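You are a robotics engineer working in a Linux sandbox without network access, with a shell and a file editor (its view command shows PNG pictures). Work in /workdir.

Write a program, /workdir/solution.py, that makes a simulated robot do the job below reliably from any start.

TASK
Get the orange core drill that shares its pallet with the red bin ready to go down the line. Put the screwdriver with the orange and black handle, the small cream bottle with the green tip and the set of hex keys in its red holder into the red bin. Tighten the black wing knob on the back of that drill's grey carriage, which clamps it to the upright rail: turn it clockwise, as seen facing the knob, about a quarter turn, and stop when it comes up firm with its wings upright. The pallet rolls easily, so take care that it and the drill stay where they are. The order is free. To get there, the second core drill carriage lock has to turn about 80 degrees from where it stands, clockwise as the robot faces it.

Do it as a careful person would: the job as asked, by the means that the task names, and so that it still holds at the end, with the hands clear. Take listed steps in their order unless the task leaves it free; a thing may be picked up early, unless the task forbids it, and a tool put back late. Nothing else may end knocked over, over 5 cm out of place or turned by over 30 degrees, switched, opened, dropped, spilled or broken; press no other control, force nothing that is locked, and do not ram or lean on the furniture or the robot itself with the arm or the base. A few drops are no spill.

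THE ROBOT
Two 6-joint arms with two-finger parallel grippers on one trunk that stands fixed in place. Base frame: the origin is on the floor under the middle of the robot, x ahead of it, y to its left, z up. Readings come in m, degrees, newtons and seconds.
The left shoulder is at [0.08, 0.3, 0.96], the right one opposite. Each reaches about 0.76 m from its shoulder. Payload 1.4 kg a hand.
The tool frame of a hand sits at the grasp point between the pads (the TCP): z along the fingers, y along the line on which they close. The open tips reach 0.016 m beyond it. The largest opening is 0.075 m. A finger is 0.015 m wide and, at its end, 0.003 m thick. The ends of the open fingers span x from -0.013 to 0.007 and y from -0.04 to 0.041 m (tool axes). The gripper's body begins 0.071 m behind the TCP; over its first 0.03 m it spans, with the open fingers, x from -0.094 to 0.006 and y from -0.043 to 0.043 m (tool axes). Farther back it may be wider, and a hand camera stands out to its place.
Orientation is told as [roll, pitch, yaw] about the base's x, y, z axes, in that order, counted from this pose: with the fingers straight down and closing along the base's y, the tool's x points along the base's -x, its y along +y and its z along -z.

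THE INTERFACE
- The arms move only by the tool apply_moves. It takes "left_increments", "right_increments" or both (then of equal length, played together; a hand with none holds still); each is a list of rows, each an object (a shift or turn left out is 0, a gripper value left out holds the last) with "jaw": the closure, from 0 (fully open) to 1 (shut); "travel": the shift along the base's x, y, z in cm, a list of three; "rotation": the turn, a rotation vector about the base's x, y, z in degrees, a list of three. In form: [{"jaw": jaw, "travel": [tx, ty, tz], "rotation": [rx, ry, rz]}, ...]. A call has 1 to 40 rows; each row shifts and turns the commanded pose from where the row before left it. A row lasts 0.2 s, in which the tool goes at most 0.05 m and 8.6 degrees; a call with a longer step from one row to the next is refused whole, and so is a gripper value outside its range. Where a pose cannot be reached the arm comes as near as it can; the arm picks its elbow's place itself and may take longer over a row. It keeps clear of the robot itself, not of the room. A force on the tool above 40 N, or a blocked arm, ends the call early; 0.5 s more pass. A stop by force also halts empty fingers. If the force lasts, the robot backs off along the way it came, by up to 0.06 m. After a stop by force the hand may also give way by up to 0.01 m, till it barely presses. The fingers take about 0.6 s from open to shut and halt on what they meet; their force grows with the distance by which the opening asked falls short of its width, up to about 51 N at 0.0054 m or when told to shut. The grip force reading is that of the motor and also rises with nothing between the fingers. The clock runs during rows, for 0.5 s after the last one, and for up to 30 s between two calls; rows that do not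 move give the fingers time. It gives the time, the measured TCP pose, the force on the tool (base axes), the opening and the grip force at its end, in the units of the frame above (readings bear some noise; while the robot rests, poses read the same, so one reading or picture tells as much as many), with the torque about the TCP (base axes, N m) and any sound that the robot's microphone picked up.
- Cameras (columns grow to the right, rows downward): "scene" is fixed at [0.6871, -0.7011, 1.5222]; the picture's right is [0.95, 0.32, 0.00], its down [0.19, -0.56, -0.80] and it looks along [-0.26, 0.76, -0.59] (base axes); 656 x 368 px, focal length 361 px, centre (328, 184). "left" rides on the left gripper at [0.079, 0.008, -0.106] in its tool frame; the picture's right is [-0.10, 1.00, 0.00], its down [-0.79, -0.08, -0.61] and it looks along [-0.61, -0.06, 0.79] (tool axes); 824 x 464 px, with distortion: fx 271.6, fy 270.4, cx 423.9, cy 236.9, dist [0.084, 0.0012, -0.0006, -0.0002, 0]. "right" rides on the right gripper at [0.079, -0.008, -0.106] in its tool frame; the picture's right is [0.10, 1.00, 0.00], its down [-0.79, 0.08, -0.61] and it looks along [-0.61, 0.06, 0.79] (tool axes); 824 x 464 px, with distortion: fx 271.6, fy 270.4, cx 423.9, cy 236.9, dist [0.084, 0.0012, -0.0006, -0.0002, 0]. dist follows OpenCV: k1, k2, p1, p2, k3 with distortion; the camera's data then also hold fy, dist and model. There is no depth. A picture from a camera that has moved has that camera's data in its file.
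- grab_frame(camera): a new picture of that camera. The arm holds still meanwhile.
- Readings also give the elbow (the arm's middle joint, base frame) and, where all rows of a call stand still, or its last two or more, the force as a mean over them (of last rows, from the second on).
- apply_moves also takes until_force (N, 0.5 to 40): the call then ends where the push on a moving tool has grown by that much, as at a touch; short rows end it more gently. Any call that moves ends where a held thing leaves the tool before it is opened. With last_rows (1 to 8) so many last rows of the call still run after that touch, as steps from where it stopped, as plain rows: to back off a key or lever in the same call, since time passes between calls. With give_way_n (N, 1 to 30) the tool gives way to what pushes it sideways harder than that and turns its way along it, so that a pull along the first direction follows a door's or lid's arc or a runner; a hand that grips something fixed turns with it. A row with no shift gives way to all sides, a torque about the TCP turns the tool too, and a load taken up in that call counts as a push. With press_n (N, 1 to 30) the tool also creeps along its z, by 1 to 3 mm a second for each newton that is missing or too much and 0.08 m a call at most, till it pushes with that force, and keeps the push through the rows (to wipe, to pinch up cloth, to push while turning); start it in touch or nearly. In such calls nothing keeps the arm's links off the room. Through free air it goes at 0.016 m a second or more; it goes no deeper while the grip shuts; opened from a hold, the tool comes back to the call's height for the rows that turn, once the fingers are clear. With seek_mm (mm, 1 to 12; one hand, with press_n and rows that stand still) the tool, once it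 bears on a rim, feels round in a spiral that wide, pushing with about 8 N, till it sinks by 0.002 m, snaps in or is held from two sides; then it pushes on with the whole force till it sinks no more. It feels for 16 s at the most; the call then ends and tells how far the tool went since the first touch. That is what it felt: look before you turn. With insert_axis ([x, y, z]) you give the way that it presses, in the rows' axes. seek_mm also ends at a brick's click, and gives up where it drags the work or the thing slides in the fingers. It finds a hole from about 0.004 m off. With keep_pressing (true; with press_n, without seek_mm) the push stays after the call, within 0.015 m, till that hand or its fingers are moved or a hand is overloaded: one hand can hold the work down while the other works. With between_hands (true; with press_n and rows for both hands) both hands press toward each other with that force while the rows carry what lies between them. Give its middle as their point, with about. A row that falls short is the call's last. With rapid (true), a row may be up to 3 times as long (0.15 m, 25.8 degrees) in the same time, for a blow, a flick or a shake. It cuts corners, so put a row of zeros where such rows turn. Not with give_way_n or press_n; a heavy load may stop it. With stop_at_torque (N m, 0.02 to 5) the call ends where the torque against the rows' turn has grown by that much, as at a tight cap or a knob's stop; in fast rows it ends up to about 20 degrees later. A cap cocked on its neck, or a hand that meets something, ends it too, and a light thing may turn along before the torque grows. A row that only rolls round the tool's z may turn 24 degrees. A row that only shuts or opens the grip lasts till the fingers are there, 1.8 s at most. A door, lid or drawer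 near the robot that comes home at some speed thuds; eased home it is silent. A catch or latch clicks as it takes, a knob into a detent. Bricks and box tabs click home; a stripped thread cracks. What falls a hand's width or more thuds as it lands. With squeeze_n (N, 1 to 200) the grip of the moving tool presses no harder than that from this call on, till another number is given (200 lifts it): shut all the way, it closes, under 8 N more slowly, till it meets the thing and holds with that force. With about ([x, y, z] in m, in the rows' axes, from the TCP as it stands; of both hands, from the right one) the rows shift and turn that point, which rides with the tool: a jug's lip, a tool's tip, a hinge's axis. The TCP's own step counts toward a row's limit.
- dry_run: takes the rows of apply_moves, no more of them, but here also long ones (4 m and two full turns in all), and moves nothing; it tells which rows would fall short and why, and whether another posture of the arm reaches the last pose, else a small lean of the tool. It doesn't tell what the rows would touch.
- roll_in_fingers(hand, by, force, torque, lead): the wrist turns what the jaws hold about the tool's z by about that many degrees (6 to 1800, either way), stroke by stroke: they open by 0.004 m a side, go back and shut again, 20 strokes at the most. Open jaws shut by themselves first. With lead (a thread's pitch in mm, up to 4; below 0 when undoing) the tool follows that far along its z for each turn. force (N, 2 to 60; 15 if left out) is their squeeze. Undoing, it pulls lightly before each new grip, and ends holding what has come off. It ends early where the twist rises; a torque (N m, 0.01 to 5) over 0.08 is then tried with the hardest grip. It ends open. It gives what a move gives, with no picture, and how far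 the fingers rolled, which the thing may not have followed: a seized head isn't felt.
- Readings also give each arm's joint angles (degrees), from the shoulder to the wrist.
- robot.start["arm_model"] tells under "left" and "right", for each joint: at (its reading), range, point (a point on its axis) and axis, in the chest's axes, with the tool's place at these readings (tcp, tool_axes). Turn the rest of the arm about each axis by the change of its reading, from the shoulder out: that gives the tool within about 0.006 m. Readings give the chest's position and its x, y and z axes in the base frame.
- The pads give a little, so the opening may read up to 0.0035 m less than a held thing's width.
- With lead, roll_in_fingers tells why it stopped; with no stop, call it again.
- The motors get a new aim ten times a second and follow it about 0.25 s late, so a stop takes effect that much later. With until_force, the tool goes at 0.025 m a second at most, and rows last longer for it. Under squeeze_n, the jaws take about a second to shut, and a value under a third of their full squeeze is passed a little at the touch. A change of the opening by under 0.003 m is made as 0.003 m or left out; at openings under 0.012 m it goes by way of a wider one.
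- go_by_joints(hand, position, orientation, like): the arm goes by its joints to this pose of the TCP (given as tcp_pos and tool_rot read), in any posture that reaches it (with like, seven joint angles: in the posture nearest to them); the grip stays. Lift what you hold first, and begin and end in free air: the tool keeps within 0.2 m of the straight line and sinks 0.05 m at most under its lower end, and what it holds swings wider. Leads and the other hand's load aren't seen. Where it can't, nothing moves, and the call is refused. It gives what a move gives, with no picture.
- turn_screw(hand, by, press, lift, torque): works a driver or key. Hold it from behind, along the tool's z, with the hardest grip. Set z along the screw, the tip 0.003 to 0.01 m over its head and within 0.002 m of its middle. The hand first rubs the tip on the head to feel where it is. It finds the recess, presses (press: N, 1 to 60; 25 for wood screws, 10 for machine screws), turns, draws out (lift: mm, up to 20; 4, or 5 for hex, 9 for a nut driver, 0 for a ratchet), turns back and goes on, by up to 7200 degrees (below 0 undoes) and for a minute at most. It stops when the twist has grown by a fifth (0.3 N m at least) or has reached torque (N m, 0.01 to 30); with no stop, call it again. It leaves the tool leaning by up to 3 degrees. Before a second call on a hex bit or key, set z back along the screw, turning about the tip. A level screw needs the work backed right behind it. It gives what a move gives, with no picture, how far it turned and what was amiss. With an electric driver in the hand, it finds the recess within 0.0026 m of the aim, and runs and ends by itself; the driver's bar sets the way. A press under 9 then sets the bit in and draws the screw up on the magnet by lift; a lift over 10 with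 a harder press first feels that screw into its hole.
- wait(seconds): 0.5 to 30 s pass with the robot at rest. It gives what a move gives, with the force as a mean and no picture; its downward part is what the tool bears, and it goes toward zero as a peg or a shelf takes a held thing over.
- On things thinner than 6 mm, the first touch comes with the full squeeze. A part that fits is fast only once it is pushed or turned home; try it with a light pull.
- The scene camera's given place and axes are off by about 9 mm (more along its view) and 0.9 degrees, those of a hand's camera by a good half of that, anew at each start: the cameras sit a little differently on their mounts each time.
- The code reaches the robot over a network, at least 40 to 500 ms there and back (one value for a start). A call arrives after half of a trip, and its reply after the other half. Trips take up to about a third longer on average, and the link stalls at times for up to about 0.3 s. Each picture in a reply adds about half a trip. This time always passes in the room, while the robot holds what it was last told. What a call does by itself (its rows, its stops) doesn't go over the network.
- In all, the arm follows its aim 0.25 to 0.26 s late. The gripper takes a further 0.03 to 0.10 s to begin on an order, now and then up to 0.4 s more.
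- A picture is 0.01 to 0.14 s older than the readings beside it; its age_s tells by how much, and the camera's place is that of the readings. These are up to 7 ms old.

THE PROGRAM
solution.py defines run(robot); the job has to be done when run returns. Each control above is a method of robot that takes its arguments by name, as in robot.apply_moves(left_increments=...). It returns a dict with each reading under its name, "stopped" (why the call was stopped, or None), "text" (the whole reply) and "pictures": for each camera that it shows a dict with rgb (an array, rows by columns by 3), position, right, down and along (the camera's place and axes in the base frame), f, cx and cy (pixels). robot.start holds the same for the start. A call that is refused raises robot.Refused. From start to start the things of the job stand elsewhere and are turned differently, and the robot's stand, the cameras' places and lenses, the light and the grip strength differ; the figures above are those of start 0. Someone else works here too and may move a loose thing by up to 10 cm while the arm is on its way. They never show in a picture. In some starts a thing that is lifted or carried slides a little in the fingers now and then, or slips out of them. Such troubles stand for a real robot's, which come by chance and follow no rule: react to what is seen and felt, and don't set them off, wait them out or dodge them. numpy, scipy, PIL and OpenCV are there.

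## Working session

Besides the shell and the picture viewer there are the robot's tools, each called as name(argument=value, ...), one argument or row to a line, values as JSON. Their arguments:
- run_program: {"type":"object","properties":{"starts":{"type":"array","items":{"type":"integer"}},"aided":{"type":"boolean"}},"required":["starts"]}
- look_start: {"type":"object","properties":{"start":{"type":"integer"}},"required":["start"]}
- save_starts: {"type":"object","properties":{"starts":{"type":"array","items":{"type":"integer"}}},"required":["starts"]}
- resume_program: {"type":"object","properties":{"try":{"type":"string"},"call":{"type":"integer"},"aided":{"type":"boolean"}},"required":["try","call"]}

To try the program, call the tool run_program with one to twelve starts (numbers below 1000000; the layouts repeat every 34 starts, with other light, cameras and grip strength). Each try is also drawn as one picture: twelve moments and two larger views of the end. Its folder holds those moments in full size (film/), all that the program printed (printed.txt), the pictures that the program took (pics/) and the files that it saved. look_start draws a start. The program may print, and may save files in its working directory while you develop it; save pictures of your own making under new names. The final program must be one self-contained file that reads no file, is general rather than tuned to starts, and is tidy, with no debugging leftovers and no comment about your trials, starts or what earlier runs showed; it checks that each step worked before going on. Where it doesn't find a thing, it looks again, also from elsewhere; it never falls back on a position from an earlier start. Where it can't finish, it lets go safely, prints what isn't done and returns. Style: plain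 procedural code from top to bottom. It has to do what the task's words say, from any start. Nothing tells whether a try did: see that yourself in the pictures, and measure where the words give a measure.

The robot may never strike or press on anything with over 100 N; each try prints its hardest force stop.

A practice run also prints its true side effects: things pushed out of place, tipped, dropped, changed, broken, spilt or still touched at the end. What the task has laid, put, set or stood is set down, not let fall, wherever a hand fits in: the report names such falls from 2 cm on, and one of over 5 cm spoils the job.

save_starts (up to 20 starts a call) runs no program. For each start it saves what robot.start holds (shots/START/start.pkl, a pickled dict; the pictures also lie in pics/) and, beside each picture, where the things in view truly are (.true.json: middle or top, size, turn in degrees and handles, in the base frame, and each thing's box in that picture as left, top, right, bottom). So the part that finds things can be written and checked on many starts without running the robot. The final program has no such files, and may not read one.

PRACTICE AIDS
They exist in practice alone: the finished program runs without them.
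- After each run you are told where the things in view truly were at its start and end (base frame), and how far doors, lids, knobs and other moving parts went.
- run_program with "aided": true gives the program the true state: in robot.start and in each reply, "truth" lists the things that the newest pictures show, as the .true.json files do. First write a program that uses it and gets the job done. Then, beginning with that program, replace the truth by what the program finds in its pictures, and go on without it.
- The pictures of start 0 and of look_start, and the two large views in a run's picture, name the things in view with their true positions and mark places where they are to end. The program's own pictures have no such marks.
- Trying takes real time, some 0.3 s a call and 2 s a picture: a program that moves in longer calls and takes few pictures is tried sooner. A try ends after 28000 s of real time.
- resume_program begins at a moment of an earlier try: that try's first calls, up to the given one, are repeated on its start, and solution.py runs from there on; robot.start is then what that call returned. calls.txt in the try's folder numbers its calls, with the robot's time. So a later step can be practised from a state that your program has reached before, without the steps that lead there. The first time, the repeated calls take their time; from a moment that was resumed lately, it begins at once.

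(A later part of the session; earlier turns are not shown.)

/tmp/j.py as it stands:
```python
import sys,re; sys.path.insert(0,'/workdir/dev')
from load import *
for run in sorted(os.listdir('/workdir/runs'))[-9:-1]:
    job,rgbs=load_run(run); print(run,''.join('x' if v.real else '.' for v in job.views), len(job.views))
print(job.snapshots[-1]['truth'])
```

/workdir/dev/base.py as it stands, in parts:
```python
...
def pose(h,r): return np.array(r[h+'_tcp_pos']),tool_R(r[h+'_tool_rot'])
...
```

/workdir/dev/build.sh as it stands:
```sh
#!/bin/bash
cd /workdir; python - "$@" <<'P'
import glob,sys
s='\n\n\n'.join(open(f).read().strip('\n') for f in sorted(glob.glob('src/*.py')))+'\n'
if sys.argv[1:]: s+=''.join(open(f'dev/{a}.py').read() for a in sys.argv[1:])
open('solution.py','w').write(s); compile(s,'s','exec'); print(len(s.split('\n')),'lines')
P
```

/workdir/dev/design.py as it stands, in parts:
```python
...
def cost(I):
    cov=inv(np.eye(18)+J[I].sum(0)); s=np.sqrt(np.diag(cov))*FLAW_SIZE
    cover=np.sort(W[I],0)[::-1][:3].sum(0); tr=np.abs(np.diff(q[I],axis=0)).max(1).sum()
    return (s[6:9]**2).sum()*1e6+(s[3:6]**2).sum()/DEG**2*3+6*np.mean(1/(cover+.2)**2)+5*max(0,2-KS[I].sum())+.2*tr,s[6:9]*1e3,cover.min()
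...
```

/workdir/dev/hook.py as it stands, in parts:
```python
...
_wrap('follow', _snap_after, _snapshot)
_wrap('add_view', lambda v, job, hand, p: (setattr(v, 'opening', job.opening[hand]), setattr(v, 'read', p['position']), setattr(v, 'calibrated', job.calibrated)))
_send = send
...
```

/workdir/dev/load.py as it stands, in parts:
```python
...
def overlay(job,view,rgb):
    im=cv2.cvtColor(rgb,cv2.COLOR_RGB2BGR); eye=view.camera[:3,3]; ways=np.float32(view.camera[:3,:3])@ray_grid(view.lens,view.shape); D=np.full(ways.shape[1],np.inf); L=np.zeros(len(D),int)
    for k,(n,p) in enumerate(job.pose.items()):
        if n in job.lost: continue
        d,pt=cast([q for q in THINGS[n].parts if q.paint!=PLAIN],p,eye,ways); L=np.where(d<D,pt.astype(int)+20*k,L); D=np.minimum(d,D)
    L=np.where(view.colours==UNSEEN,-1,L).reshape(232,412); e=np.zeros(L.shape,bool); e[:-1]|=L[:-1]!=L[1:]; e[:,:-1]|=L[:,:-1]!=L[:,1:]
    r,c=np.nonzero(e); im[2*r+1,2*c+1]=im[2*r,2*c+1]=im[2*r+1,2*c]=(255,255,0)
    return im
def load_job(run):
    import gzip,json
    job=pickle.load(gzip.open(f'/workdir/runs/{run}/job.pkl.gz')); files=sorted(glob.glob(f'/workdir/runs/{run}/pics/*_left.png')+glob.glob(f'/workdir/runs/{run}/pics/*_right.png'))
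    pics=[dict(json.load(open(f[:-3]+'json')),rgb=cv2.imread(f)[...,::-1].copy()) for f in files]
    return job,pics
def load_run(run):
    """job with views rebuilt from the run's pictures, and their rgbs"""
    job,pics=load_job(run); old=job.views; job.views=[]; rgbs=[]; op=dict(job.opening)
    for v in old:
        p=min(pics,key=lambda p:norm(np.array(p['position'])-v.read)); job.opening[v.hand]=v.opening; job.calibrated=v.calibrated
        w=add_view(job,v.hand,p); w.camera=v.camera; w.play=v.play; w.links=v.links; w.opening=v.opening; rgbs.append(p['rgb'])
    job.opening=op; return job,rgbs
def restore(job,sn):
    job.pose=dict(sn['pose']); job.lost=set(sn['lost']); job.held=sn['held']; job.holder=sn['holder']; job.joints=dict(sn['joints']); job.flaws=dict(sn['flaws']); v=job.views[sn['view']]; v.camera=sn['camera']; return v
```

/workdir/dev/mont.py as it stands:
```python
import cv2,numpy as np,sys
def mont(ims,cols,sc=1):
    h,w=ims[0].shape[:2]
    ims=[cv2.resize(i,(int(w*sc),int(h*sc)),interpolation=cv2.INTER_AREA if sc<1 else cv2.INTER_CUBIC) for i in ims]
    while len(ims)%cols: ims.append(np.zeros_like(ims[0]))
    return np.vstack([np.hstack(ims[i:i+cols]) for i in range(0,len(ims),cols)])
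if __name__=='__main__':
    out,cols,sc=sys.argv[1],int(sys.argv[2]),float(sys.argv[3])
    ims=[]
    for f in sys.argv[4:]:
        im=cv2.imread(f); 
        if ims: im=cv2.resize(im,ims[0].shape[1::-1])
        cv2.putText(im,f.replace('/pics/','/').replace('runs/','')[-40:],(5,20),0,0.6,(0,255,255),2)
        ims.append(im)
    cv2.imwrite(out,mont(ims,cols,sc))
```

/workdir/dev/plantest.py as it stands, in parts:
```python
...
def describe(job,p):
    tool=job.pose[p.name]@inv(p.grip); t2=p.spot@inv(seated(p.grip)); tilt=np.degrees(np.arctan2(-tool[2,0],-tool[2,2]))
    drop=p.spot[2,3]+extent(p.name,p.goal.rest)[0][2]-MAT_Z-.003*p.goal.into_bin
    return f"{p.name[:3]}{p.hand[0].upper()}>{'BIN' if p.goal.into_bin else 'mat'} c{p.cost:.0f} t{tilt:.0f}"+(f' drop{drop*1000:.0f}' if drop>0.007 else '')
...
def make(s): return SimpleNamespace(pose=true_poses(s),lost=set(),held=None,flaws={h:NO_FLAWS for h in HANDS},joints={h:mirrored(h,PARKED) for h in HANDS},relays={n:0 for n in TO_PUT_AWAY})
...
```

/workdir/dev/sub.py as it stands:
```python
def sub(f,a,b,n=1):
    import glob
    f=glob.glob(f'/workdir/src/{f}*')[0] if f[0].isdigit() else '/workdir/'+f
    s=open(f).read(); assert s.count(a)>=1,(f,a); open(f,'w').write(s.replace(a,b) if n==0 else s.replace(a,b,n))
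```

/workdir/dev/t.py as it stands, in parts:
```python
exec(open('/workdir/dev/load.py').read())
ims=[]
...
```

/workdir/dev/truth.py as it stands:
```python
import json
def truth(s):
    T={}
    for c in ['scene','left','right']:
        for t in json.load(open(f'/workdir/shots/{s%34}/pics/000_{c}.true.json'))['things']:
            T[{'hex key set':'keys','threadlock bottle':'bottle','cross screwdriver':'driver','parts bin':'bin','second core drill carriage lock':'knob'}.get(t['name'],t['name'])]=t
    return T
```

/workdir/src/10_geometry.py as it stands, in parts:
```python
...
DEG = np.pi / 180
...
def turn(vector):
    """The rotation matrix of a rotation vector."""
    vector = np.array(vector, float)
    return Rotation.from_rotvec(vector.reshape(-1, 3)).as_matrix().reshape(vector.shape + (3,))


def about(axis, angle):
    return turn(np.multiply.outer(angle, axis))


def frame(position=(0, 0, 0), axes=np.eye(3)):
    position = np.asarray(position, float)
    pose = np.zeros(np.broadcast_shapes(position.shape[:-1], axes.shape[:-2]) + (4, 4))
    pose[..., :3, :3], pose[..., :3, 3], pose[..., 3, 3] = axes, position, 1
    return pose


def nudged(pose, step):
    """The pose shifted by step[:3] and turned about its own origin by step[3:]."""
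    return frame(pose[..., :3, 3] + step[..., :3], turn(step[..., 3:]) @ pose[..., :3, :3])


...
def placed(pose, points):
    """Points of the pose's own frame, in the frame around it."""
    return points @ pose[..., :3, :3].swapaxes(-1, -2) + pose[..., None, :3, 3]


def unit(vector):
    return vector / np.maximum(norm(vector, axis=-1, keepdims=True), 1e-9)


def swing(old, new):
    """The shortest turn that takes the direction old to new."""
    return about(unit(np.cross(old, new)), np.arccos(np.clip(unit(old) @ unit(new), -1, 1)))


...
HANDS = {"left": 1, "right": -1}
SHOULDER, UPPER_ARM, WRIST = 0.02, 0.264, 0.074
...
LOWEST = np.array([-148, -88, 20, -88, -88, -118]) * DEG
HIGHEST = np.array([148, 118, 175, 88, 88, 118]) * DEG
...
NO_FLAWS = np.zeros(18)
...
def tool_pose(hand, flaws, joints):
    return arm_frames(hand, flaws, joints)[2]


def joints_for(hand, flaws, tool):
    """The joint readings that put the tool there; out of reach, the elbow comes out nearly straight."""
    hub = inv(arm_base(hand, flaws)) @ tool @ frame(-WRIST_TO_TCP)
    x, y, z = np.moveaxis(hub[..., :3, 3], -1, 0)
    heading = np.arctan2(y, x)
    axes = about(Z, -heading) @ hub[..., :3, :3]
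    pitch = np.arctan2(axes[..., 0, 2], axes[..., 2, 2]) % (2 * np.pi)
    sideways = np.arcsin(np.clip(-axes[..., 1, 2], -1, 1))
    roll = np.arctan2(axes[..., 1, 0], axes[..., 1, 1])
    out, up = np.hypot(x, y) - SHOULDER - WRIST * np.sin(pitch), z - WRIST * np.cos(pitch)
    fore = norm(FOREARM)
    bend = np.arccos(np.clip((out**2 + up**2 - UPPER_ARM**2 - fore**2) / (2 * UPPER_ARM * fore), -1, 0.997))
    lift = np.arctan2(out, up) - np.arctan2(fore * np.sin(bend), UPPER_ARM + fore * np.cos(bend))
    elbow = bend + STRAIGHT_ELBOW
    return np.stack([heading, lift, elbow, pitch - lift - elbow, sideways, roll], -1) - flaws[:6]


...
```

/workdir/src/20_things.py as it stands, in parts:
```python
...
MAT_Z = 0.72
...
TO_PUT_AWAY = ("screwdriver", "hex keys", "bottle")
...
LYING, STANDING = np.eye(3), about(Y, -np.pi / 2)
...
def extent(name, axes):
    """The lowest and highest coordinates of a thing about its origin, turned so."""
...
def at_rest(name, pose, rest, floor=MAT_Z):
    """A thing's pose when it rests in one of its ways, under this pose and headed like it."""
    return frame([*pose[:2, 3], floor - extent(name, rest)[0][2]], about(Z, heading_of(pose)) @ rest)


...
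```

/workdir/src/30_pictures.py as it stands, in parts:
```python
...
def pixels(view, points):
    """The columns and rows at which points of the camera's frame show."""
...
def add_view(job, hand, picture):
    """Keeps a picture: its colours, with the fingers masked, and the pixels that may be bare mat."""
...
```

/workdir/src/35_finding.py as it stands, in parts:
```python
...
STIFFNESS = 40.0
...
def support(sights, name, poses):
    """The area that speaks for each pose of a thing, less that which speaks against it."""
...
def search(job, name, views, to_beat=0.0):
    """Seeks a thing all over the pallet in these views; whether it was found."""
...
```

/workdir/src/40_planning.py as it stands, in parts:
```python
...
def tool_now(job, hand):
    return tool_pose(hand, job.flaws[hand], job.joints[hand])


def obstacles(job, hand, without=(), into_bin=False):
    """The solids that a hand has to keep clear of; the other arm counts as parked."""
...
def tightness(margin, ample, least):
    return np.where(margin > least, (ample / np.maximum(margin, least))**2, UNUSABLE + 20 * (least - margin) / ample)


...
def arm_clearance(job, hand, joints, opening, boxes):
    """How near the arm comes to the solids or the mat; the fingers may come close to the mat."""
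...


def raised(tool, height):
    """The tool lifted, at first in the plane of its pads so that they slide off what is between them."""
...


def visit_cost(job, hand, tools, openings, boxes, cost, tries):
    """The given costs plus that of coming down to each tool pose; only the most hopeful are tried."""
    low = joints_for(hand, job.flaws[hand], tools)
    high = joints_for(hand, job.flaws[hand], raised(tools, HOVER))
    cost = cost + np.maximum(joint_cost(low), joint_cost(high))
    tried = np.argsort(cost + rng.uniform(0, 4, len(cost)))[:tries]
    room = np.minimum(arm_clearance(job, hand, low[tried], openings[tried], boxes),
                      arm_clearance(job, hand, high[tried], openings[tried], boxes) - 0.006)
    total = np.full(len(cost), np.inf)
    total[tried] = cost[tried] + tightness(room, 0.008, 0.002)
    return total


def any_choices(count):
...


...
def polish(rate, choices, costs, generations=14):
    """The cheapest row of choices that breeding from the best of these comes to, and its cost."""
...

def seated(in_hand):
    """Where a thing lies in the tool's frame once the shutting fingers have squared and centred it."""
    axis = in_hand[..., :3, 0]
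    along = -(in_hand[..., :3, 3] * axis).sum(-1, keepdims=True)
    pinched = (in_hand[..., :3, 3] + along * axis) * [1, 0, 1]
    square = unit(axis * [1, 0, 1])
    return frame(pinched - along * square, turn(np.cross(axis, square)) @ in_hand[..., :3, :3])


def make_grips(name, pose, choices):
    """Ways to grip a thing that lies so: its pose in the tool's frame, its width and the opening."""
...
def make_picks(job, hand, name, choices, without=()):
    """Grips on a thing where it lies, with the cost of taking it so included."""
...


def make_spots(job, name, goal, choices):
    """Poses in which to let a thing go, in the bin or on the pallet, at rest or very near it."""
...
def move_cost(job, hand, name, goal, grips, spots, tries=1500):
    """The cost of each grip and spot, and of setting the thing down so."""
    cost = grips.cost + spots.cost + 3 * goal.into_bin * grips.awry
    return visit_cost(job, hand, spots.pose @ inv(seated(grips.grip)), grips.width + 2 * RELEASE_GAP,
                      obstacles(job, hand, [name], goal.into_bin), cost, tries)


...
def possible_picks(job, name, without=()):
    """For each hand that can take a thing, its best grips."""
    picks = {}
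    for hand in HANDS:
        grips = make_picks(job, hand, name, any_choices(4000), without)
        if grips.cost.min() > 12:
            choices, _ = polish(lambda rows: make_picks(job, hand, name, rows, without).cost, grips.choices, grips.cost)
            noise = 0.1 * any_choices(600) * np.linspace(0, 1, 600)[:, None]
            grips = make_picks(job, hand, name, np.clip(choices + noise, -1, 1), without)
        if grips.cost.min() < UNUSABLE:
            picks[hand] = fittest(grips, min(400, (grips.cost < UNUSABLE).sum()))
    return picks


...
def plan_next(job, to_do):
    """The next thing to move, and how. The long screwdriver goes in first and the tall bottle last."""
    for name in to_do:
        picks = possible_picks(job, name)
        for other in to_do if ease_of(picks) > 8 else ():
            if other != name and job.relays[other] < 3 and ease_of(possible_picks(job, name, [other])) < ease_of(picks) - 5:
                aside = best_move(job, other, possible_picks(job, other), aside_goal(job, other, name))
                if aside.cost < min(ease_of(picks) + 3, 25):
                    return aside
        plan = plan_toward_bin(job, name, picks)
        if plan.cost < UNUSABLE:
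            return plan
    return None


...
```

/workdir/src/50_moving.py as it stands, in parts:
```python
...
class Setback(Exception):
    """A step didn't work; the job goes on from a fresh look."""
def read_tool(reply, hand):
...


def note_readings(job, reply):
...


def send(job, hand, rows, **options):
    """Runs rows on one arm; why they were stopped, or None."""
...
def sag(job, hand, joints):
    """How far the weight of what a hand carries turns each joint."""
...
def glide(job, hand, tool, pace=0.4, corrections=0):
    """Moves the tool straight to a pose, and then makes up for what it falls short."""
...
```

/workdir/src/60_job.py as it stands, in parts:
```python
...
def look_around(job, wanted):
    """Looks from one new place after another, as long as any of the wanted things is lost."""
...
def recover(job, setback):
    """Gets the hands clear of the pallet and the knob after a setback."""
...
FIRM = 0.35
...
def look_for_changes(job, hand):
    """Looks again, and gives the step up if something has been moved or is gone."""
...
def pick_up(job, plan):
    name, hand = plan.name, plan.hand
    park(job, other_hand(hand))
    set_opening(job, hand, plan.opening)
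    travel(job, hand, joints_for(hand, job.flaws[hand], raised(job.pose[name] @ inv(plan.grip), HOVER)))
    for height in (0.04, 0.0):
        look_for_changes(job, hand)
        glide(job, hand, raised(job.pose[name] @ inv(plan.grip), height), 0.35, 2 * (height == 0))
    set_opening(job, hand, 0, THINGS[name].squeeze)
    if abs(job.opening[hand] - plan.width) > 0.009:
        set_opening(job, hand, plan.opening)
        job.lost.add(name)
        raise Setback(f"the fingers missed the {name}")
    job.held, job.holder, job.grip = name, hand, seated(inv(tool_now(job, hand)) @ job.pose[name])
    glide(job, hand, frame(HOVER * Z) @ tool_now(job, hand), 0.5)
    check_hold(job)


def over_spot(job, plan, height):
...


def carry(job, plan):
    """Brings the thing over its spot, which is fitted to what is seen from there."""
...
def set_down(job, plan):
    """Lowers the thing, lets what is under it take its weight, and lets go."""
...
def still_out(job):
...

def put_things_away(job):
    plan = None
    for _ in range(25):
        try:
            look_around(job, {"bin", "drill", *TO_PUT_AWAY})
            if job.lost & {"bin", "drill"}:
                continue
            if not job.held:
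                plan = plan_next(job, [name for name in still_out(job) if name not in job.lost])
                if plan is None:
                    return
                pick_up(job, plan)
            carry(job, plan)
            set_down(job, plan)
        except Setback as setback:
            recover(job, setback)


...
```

```bash
cd /workdir; python - <<'E'
import sys; sys.path.insert(0,'/workdir/dev')
from sub import sub
sub('dev/hook.py',"""setattr(v, 'calibrated', job.calibrated)))""","""setattr(v, 'calibrated', job.calibrated), setattr(v, 'meta', {k: x for k, x in p.items() if k != 'rgb'}), cv2.imwrite(f'raw{len(job.views)-1:03d}.png', np.uint8(p['rgb'])[..., ::-1])))""")
sub('dev/load.py',"""    job,pics=load_job(run); old=job.views; job.views=[]; rgbs=[]; op=dict(job.opening)
    for v in old:
        p=min(pics,key=lambda p:norm(np.array(p['position'])-v.read)); job""","""    job,pics=load_job(run); old=job.views; job.views=[]; rgbs=[]; op=dict(job.opening)
    for i,v in enumerate(old):
        p=dict(v.meta,rgb=cv2.imread(f'/workdir/runs/{run}/raw{i:03d}.png')[...,::-1].copy()) if hasattr(v,'meta') else min(pics,key=lambda p:norm(np.array(p['position'])-v.read)); job""")
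sub('dev/load.py',"w.opening=v.opening;","w.opening=v.opening; w.real=norm(np.array(p['position'])-v.read)<2e-4;")
E
python /tmp/j.py
```

```text
010_start12 xxxxxxxxxxxxxxxxxxxxxxxxxxxxxxx 31
010_start16 xxxxxxxxxxxxxxxxxxxxxxxxxxxxxxxxxxxxxxxxx 41
011_start10 xxxxxxxxxxxxxxxxxxxxxxxxxxxxxxxxxxxxxxxx 40
011_start17 xxxxxxxxxxxxxxxxxxxxxxxxxxxxxxxxxxxxxxxxxxxxxxxxxxxx 52
011_start2 xxxxxxxxxxxxxxxxxxxxxxxxxxxxxxxx 32
011_start21 xxxxxxxxxxxxxxxxxxxxxxxxxxxxxxx 31
011_start30 xxxxxxxxxxxxxxxxxxxxxxxxxxxxxxxx 32
011_start9 xxxxxxxxxxxxxxxxxxxxxxxxxxxxxxxxxxxxxxxxxxxxxxxxxxxxxxx 55
{'hex keys': {'name': 'hex key set', 'centre': [0.519, -0.213, 0.837], 'size': [0.105, 0.036, 0.028], 'yaw': 142.0, 'tilt': 22, 'foot_top_z': [0.804, 0.871]}, 'bin': {'name': 'parts bin', 'centre': [0.519, 0.13, 0.755], 'size': [0.14, 0.2, 0.07], 'yaw': -165.0, 'tilt': 0, 'foot_top_z': [0.72, 0.79]}, 'bottle': {'name': 'threadlock bottle', 'centre': [0.461, -0.089, 0.782], 'size': [0.038, 0.038, 0.125], 'yaw': 25.0, 'tilt': 0, 'foot_top_z': [0.72, 0.845]}, 'screwdriver': {'name': 'cross screwdriver', 'centre': [0.524, 0.141, 0.739], 'size': [0.204, 0.034, 0.031], 'yaw': 136.0, 'tilt': 20, 'foot_top_z': [0.719, 0.76], 'handles': [[0.564, 0.102, 0.739]]}, 'knob': {'name': 'second core drill carriage lock', 'centre': [0.704, -0.043, 1.093], 'handles': [[0.7, -0.043, 1.093]], 'moves': 'turns', 'axis': [1.0, 0.02, 0.0], 'pivot': [0.71, -0.043, 1.093], 'now': 180.0, 'shut_open': [0.0, 180.0]}}
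```

```bash
cd /workdir; cat > dev/cls.py <<'E'
import sys; sys.path.insert(0,'/workdir/dev')
from load import *
PAL=np.uint8([[0,0,0],[110,110,110],[255,255,255],[0,0,200],[0,140,255],[0,255,255],[0,200,0],[160,160,0],[255,80,0],[90,0,90]])
cache_={}
def panel(run,vi,name,after=True,half=110):
    if run not in cache_: cache_[run]=load_run(run)
    job,rgbs=cache_[run]; sn=[s for s in job.snapshots if s['view']==vi and s['name']==name][-1]; v=restore(job,sn)
    if after and sn['after'] is not None: job.pose[name]=sn['after']
    c,r=pixels(v,placed(inv(v.camera),job.pose[name][None,:3,3])); c=int(np.clip(c[0],half,824-half)); r=int(np.clip(r[0],half,464-half))
    ov=overlay(job,v,rgbs[vi]); cl=cv2.resize(PAL[v.colours].reshape(232,412,3),(824,464),interpolation=0)
    return np.vstack([cv2.resize(x[r-half:r+half,c-half:c+half],(330,330)) for x in (rgbs[vi][...,::-1],ov,cl)])
if __name__=='__main__':
    cv2.imwrite('/workdir/out/a.png',np.hstack([panel(*a) for a in eval(sys.argv[1])]))
E
grep -n "look 2[4-6]" runs/011_start17/log.txt | cut -c1-170; python dev/cls.py "[('011_start9',22,'screwdriver'),('011_start17',26,'screwdriver'),('010_start16',33,'screwdriver'),('011_start2',29,'bottle')]"
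```

```text
53:[  173] look 24 left links 5 play 0.3: bin -8,5,0 0.2 | knob -11,10,-1 0.3 | bott -7,11,0 | hex  -10,6,0 1.0 | scre -10,7,1 0.1 
57:[  187] look 25 left links 6 play 0.9: bin -8,5,0 0.2 | knob -11,10,-1 0.3 | bott -7,11,0 | hex  -10,6,0 1.0 | scre -9,8,0 1.2 grip [-24.8   0.1  15.9]
66:[  202] look 26 left links 5 play 0.8: bin -8,5,0 0.3 | knob -11,10,-1 0.3 | bott -7,10,0 | hex  -10,6,0 1.0 | scre 0,6,-20 1.1 
```

View /workdir/out/a.png

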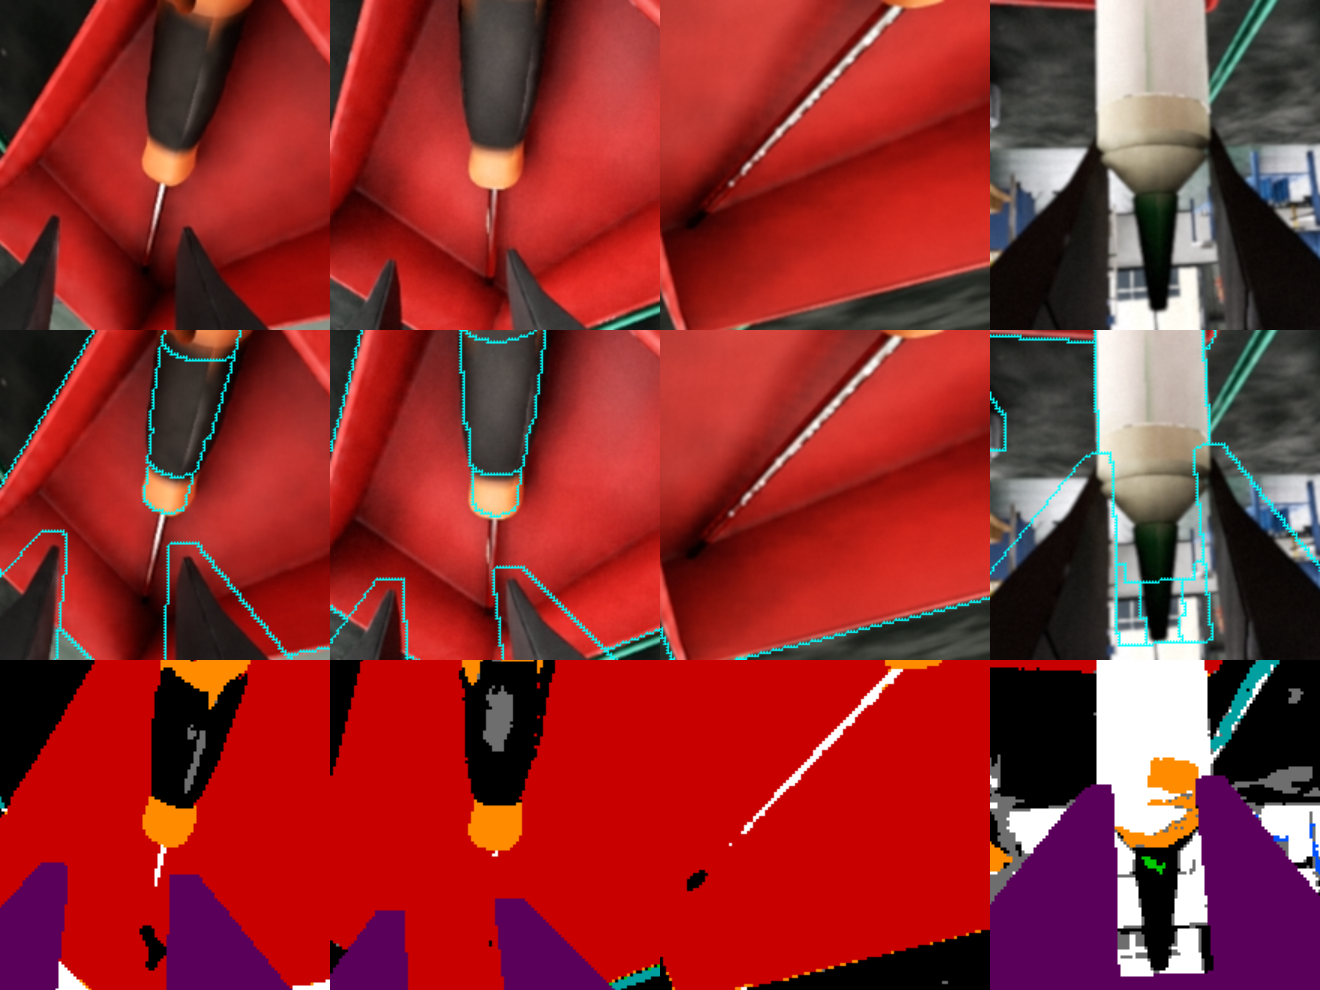

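```bash
cd /workdir; cat > /tmp/e.py <<'E'
import sys; sys.path.insert(0,'/workdir/dev')
from sub import sub
sub('10','LOWEST = np.array([-148, -88, 20,','LOWEST = np.array([-148, -88, 26,')
sub('10','''    """The shortest turn that takes the direction old to new."""
    return about(unit(np.cross(old, new)), np.arccos(np.clip(unit(old) @ unit(new), -1, 1)))''','''    """The shortest turn that takes the direction old to new."""
    angle = np.arccos(np.clip((unit(old) * unit(new)).sum(-1, keepdims=True), -1, 1))
    return turn(unit(np.cross(old, new)) * angle)''')
sub('20','''    [-0.2, 0.7, 1.0, 0.0, 0.2, 0.0, -0.2, -0.2, 0.0, 0],''','''    [-0.2, 0.7, 1.0, 0.8, 0.2, 0.0, -0.2, -0.2, 0.0, 0],''')
sub('20','''    [-0.8, -0.8, -0.5, -0.8, -0.8, -0.5, 1.0, 0.3, -0.8, 0],''','''    [-0.2, -0.8, -0.5, -0.8, -0.8, -0.5, 1.0, 0.3, -0.8, 0],''')
sub('20','''def heading_of(pose):''','''def underside(name, pose):
    """The height of a thing's lowest point."""
    return pose[..., 2, 3] + extent(name, pose[..., :3, :3])[0][..., 2]


def heading_of(pose):''')
sub('35','''        scores = support(sights, name, nudged(pose, steps @ nudges)) - STIFFNESS * (steps**2).sum(1)
''','''        poses = nudged(pose, steps @ nudges)
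        sunk = np.maximum(MAT_Z - underside(name, poses), 0) / 0.001
        scores = support(sights, name, poses) - STIFFNESS * ((steps**2).sum(1) + sunk**2)
''')
sub('40','''turn(np.cross(axis, square)) @ in_hand''','''swing(axis, square) @ in_hand''')
sub('40','''    skew, lean = 30 * DEG * np.array([skew, lean])**3 * (not standing)''','''    skew, lean = DEG * np.array([45 * skew**3, 30 * lean**3]) * (not standing)''')
sub('40','''    floor = pose[2, 3] + extent(name, pose[:3, :3])[0][2]
    rise = np.maximum(floor + 0.003 -''','''    rise = np.maximum(underside(name, pose) + 0.003 -''')
sub('40','(skew / (12 * DEG))**2','(skew / (14 * DEG))**2')
sub('40','''            choices=choices[0, 6:], spot=make_spots(job, name, goal, choices[:, 6:]).pose[0]))''','''            choices=choices[0, 6:], spot=make_spots(job, name, goal, choices[:, 6:]).pose[0], blocked=[]))''')
sub('40','''        return visit_cost(job, plan.hand, spots.pose @ inv(job.grip)''','''        for spot in plan.blocked:
            cost += 8 * (norm((spots.pose - spot)[:, :2, 3], axis=1) < 0.025)
        return visit_cost(job, plan.hand, spots.pose @ inv(job.grip)''')
sub('50','''        job.opening[hand], job.torque[hand] = reply[hand + "_grip_width"], reply[hand + "_torque"]
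''','''        job.opening[hand] = reply[hand + "_grip_width"]
    job.readings = reply
''')
sub('60','opening={}, torque={}, mount','opening={}, unsure=set(), mount')
sub('60','-job.torque[hand][0] > FIRM','-job.readings[hand + "_torque"][0] > FIRM')
sub('50','''def send(job, hand, rows, **options):
    """Runs rows on one arm; why they were stopped, or None."""
    try:
        reply = job.robot.apply_moves(**{hand + "_increments": rows}, **options)
    except job.robot.Refused as refusal:
        raise Setback(f"a move was refused: {refusal}") from refusal
    note_readings(job, reply)
    if reply["stopped"]:
        job.aim[hand], job.sag[hand] = job.joints[hand], np.zeros(6)
    return reply["stopped"]
''','''def send(job, hand, rows, **options):
    """Runs rows on one arm; why they were stopped, or None."""
    try:
        reply = job.robot.apply_moves(**{hand + "_increments": rows}, **options)
    except job.robot.Refused as refusal:
        raise Setback(f"a move was refused: {refusal}") from refusal
    note_readings(job, reply)
    if reply["stopped"]:
        job.aim[hand], job.sag[hand] = job.joints[hand], np.zeros(6)
    if reply["stopped"] or "out of reach" in reply["text"]:
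        job.unsure.add(hand)
    return reply["stopped"]


def reset_aim(job, hand):
    """Makes an arm's present pose its aim, from which rows count; a stop leaves that aim unknown."""
    job.unsure.discard(hand)
    position, orientation, like = (list(job.readings[hand + key]) for key in ("_tcp_pos", "_tool_rot", "_joint angles"))
    with suppress(job.robot.Refused):
        reply = job.robot.go_by_joints(hand=hand, position=position, orientation=orientation, like=like)
        job.aim[hand], job.sag[hand] = joints_for(hand, NO_FLAWS, read_tool(job.readings, hand)), np.zeros(6)
        note_readings(job, reply)
''')
sub('10','from functools import cache','from contextlib import suppress\nfrom functools import cache')
sub('50','''    start, boxes = job.joints[hand], obstacles''','''    if hand in job.unsure:
        reset_aim(job, hand)
    start, boxes = job.joints[hand], obstacles''')
sub('50','''    return add_view(job, hand, job.robot.grab_frame(camera=hand)["pictures"][hand])''','''    view = add_view(job, hand, job.robot.grab_frame(camera=hand)["pictures"][hand])
    job.joints[hand] = view.joints
    return view''')
sub('60','''        look_for_changes(job, hand)
        glide(job, hand, raised(job.pose[name] @ inv(plan.grip), height), 0.35, 2 * (height == 0))''','''        look_for_changes(job, hand)
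        tool = job.pose[name] @ inv(plan.grip)
        joints = joints_for(hand, job.flaws[hand], tool)
        if np.any(joints < LOWEST) or np.any(joints > HIGHEST):
            raise Setback(f"the {name} can't be reached that way")
        glide(job, hand, raised(tool, height), 0.35, 2 * (height == 0))''')
sub('60','''    if (tool_now(job, hand) - over_spot(job, plan, 0))[2, 3] > 0.014:
''','''    if (tool_now(job, hand) - over_spot(job, plan, 0))[2, 3] > min(0.014 + 0.008 * len(plan.blocked), 0.035):
        plan.blocked.append(plan.spot)
''')
sub('60','''        hand, pose = job.holder, job.pose[job.held]
        height = pose[2, 3] + extent(job.held, pose[:3, :3])[0][2] - MAT_Z
''','''        hand, height = job.holder, underside(job.held, job.pose[job.held]) - MAT_Z
''')
E
python /tmp/e.py; export OMP_NUM_THREADS=1; (python dev/plantest.py 'range(0,34,2)' > /tmp/p0 &  python dev/plantest.py 'range(1,34,2)' > /tmp/p1; wait); sort -n /tmp/p0 /tmp/p1
```

```text
0 10s scrR>mat c5 t38 | scrL>BIN c4 t21 | hexL>BIN c7 t-5 drop12 | botL>BIN c2 t52
1 7s scrL>BIN c4 t24 | hexL>BIN c5 t44 drop12 | botL>BIN c2 t46
2 5s scrR>BIN c8 t33 drop10 | hexL>BIN c8 t46 drop12 | botL>BIN c2 t37
3 5s scrR>BIN c6 t28 | hexL>BIN c8 t46 drop14 | botR>BIN c2 t52
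4 11s scrL>BIN c6 t45 drop11 | hexR>mat c8 t43 | hexL>BIN c5 t44 drop11 | botL>BIN c3 t59
5 10s scrR>BIN c5 t44 | hexR>mat c7 t44 | hexL>BIN c5 t44 drop12 | botR>BIN c2 t47
6 12s scrR>mat c7 t34 | scrL>BIN c4 t26 | hexL>BIN c18 t44 drop22 | botL>BIN c4 t61
7 7s scrR>mat c8 t38 | scrL>BIN c4 t16 | hexL>BIN c7 t44 drop14 | botR>BIN c2 t50
8 5s scrR>BIN c5 t4 | hexR>BIN c7 t42 drop16 | botL>BIN c2 t52
9 9s scrL>BIN c5 t45 drop10 | hexL>mat c31 t51 | hexL>BIN c6 t44 drop13 | botR>BIN c3 t58
10 13s botR>mat c3 t50 | scrR>mat c14 t-11 | scrL>BIN c6 t46 drop12 | hexL>BIN c6 t40 drop12 | botL>BIN c1 t52
11 9s scrR>BIN c6 t33 | hexR>mat c15 t46 | hexR>BIN c6 t42 drop13 | botL>BIN c2 t40
12 9s scrR>BIN c5 t39 | hexL>BIN c11 t44 drop12 | botL>BIN c2 t54
13 5s scrR>BIN c4 t19 | hexR>BIN c6 t45 drop14 | botR>BIN c2 t48
14 5s scrL>BIN c8 t-1 | hexL>BIN c7 t31 drop15 | botL>BIN c2 t48
15 7s scrR>BIN c10 t25 | hexL>BIN c7 t44 drop13 | botR>BIN c2 t55
16 5s scrR>BIN c6 t43 | hexL>BIN c5 t32 drop11 | botL>BIN c2 t49
17 12s scrR>mat c8 t15 | scrL>BIN c5 t31 | hexL>BIN c10 t46 drop15 | botL>BIN c2 t50
18 8s scrR>mat c6 t26 | scrL>BIN c3 t33 | hexL>BIN c5 t41 drop11 | botL>BIN c2 t52
19 10s scrR>mat c6 t-25 | scrL>BIN c3 t26 | hexL>BIN c7 t45 drop15 | botL>BIN c3 t58
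20 5s scrR>BIN c7 t34 drop10 | hexL>BIN c6 t20 drop13 | botL>BIN c1 t51
21 8s scrL>BIN c6 t43 drop7 | hexL>BIN c13 t48 drop11 | botR>BIN c2 t48
22 8s scrR>mat c5 t17 | scrL>BIN c3 t10 | hexL>BIN c5 t6 drop11 | botL>BIN c2 t51
23 4s scrR>BIN c3 t18 | hexL>BIN c5 t42 drop11 | botR>BIN c2 t48
24 5s scrR>BIN c5 t28 | hexL>BIN c5 t41 drop11 | botL>BIN c2 t53
25 11s scrR>mat c7 t1 | scrL>BIN c4 t42 | hexL>BIN c10 t34 drop14 | botL>BIN c2 t52
26 5s scrR>BIN c5 t20 | hexR>BIN c8 t43 drop16 | botR>BIN c3 t55
27 14s scrR>mat c6 t11 | scrL>BIN c3 t15 | hexR>mat c9 t44 | hexL>BIN c5 t42 drop12 | botL>BIN c2 t46
28 9s scrR>BIN c6 t7 | hexL>BIN c12 t38 drop17 | botL>BIN c2 t51
29 9s scrR>mat c7 t35 | scrL>BIN c3 t29 | hexL>BIN c6 t34 drop14 | botL>BIN c2 t52
30 8s scrR>BIN c3 t9 | hexR>BIN c15 t20 drop16 | botR>BIN c1 t52
31 5s scrR>BIN c4 t20 | hexL>BIN c8 t46 drop13 | botL>BIN c1 t51
32 5s scrR>BIN c6 t32 drop8 | hexR>BIN c7 t45 drop15 | botL>BIN c1 t51
33 10s scrR>BIN c6 t31 | hexR>mat c9 t-33 | hexL>BIN c7 t35 drop17 | botL>BIN c3 t52
```

```bash
cd /workdir; export OMP_NUM_THREADS=1; cat > /tmp/j.py <<'E'
__name__='x'
exec(open('/workdir/dev/plantest.py').read())
job=make(9); name='hex keys'
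job.pose['screwdriver']=at_rest('screwdriver',job.pose['bin']@frame(axes=about(Z,.6)),LYING,MAT_Z+.003)
for without in ([],['bottle'],['bin'],['drill']):
  for hand in HANDS:
    g=make_picks(job,hand,name,any_choices(8000),without)
    ch,c=polish(lambda rows: make_picks(job,hand,name,rows,without).cost,g.choices,g.cost,40)
    g=make_grips(name,job.pose[name],ch); T=job.pose[name]@inv(g.grip); q=joints_for(hand,NO_FLAWS,T)
    along,tilt,side,skew,lean,gap=ch[0]
    print(without,hand,f'{c:.1f} grip {g.cost[0]:.1f} along {along:.2f} tilt {10+62*tilt:.0f} skew {45*skew**3:.0f} lean {30*lean**3:.0f} open {g.opening[0]*1000:.0f}',np.degrees(q[0]).round(),'room',(1000*arm_clearance(job,hand,q,g.opening,obstacles(job,hand,[name,*without]))).round())
E
python /tmp/j.py
```

```text
[] left 119.5 grip 12.2 along 1.00 tilt 52 skew 32 lean 9 open 75 [-15.  81.  39.  14.  30.  38.] room [0.]
[] right 115.6 grip 0.4 along 0.00 tilt -24 skew -0 lean -0 open 75 [ 20.  89.  18.  63. -22. 115.] room [17.]
['bottle'] left 31.8 grip 25.5 along -0.97 tilt 51 skew 22 lean 23 open 56 [-23.  84.  36.  10.  24.  48.] room [5.]
['bottle'] right 22.9 grip 17.8 along -1.00 tilt 51 skew -28 lean -16 open 65 [ 23.  82.  37.  11. -19. -35.] room [6.]
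['bin'] left 18.4 grip 14.8 along 1.00 tilt 50 skew 30 lean 13 open 70 [-15.  80.  39.  16.  28.  42.] room [7.]
['bin'] right 26.3 grip 20.7 along -0.72 tilt 51 skew -26 lean -19 open 63 [ 24.  83.  37.   9. -18. -38.] room [5.]
['drill'] left 23.1 grip 15.2 along 1.00 tilt 51 skew 20 lean 17 open 59 [-14.  82.  36.  20.  35.  53.] room [4.]
['drill'] right 115.6 grip 0.4 along 0.01 tilt -24 skew 0 lean 0 open 75 [ 20.  89.  18.  63. -22. 115.] room [17.]
```

```bash
cd /workdir; cat > /tmp/e.py <<'E'
import sys; sys.path.insert(0,'/workdir/dev')
from sub import sub
sub('10','''(2 * UPPER_ARM * fore), -1, 0.997))''','''(2 * UPPER_ARM * fore), -1, 0.984))''')
sub('10','''"""The joint readings that put the tool there; out of reach, the elbow comes out nearly straight."""''','''"""The joint readings that put the tool there, or as near as a nearly straight elbow gets it."""''')
sub('40','''    total = np.full(len(cost), np.inf)
    total[tried] = cost[tried] + tightness(room, 0.008, 0.002)''','''    short = norm((tool_pose(hand, job.flaws[hand], low[tried]) - tools[tried])[:, :3, 3], axis=1)
    total = np.full(len(cost), np.inf)
    total[tried] = cost[tried] + tightness(room, 0.008, 0.002) + short / 0.0003''')
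sub('40','''def seated(in_hand):''','''def seated(name, in_hand):''')
sub('40','''    return frame(pinched - along * square, swing(axis, square) @ in_hand[..., :3, :3])''','''    axes = swing(axis, square) @ in_hand[..., :3, :3]
    if name == "hex keys":
        roll = np.arctan2(axes[..., 1, 2], axes[..., 1, 1])
        axes = axes @ about(X, (roll + np.pi / 4) % (np.pi / 2) - np.pi / 4)
    return frame(pinched - along * square, axes)''')
sub('40','inv(seated(grips.grip))','inv(seated(name, grips.grip))')
sub('60','seated(inv(tool_now','seated(name, inv(tool_now')
sub('40','''.cost, grips.choices, grips.cost)
''','''.cost,
                                grips.choices, grips.cost, 30)
''')
sub('dev/plantest.py','seated(p.grip)','seated(p.name,p.grip)')
sub('60','''    plan = None
    for _ in range(25):
        try:
            look_around(job, {"bin", "drill", *TO_PUT_AWAY})
            if job.lost & {"bin", "drill"}:
                continue
            if not job.held:
                plan = plan_next(job, [name for name in still_out(job) if name not in job.lost])
                if plan is None:
                    return
                pick_up(job, plan)
            carry(job, plan)
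            set_down(job, plan)
        except Setback as setback:
            recover(job, setback)
''','''    plan, patience = None, 30
    while still_out(job) and patience > 0:
        patience -= 1
        try:
            look_around(job, {"bin", "drill", *TO_PUT_AWAY})
            if not job.held:
                plan = plan_next(job, [name for name in still_out(job) if name not in job.lost])
            if plan is None or job.lost & {"bin", "drill"}:
                patience -= 5
                raise Setback("no way to go on was found")
            if not job.held:
                pick_up(job, plan)
            carry(job, plan)
            set_down(job, plan)
        except Setback as setback:
            recover(job, setback)
''')
sub('40','''    for name in to_do:
        picks = possible_picks(job, name)
''','''    for name in [] if job.lost & {"bin", "drill"} else to_do:
        picks = possible_picks(job, name)
''')
E
python /tmp/e.py; export OMP_NUM_THREADS=1; python /tmp/j.py | head -4; (python dev/plantest.py '[9,9,9,9,10,10,6]' > /tmp/p0 &  python dev/plantest.py '[9,9,9,9,11,30,6]' > /tmp/p1; wait); sort -n /tmp/p0 /tmp/p1
```

```text
[] left 119.5 grip 12.3 along 1.00 tilt 52 skew 32 lean 10 open 75 [-15.  81.  40.  14.  30.  39.] room [0.]
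[] right 26.7 grip 22.0 along -0.71 tilt 51 skew -24 lean -20 open 61 [ 24.  82.  38.   9. -19. -40.] room [6.]
['bottle'] left 119.6 grip 12.3 along 0.98 tilt 52 skew 31 lean 10 open 73 [-15.  81.  39.  14.  30.  39.] room [0.]
['bottle'] right 22.9 grip 17.8 along -1.00 tilt 51 skew -28 lean -16 open 65 [ 22.  82.  37.  11. -19. -36.] room [6.]
6 14s scrR>mat c7 t33 | scrL>BIN c4 t26 | hexR>mat c13 t23 | hexL>BIN c6 t26 | botL>BIN c4 t62
6 7s scrR>mat c7 t29 | scrL>BIN c4 t41 | hexL>BIN c7 t32 drop11 | botL>BIN c4 t64
9 10s scrR>BIN c5 t10 | hexL>mat c32 t51 | hexL>BIN c6 t45 drop13 | botR>BIN c2 t53
9 12s scrL>BIN c5 t44 drop9 | hexR>mat c31 t51 | hexL>BIN c5 t44 drop11 | botR>BIN c3 t54
9 12s scrL>BIN c5 t44 drop9 | hexR>mat c31 t51 | hexL>BIN c5 t44 drop11 | botR>BIN c3 t54
9 12s scrL>BIN c6 t45 drop10 | hexR>mat c36 t51 | hexR>BIN c6 t38 drop14 | botR>BIN c2 t58
9 12s scrR>BIN c5 t10 | hexL>mat c32 t51 | hexL>BIN c6 t45 drop13 | botR>BIN c2 t53
9 13s scrL>BIN c5 t44 drop8 | hexL>mat c30 t51 | hexL>BIN c5 t45 drop12 | botR>BIN c3 t53
9 13s scrL>BIN c5 t44 drop8 | hexL>mat c30 t51 | hexL>BIN c5 t45 drop12 | botR>BIN c3 t53
9 9s scrL>BIN c6 t45 drop10 | hexR>mat c36 t51 | hexR>BIN c6 t38 drop14 | botR>BIN c2 t58
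10 12s botR>mat c3 t51 | scrL>BIN c26 t48 drop15 | hexL>BIN c5 t38 drop13 | botL>BIN c1 t51
10 12s botR>mat c3 t51 | scrR>mat c13 t-8 | scrL>BIN c5 t44 | hexL>BIN c5 t42 drop12 | botL>BIN c1 t52
11 10s scrR>BIN c6 t34 drop7 | hexR>mat c17 t46 | hexR>BIN c6 t45 drop14 | botL>BIN c2 t38
30 7s scrR>BIN c3 t13 | hexR>BIN c24 t36 drop14 | botR>BIN c2 t45
```

```bash
cd /workdir; dev/build.sh hook; cat > dev/sum.py <<'E'
import sys,glob,re
for d in sorted(glob.glob(f'/workdir/runs/{sys.argv[1]}_*')):
    L=open(d+'/log.txt').read().split('\n'); print('==',d.split('/')[-1])
    for i,l in enumerate(L):
        if re.search(r'SETBACK|STOPPED|Traceback|Error|thud|sound|heard',l): print(l[:170])
        m=re.search(r'TRUTH moved (?!knob)(\S+( keys)?) \[(.*?)\] tilt (\d+)',l)
        if m and (max(abs(float(x)) for x in m.group(3).split())>12 or m.group(1)=='bin'): print(l[:170])
        m=re.search(r'glide.*err \[(.*?)\]',l)
        if m and max(abs(float(x)) for x in m.group(1).split())>9: print(l[:170])
        if 'END' in l: print(l[:190])
    print('   plans:',' | '.join(f'{m[0][:3]}{m[1][0]}{"B" if m[2]=="True" else "m"} c{m[3]} d{m[4]}' for m in re.findall(r'PLAN call \d+ (.*?) (left|right) bin=(\w+) cost (\S+).*drop (\S+)','\n'.join(L))))
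E
```

```text
1572 lines
```

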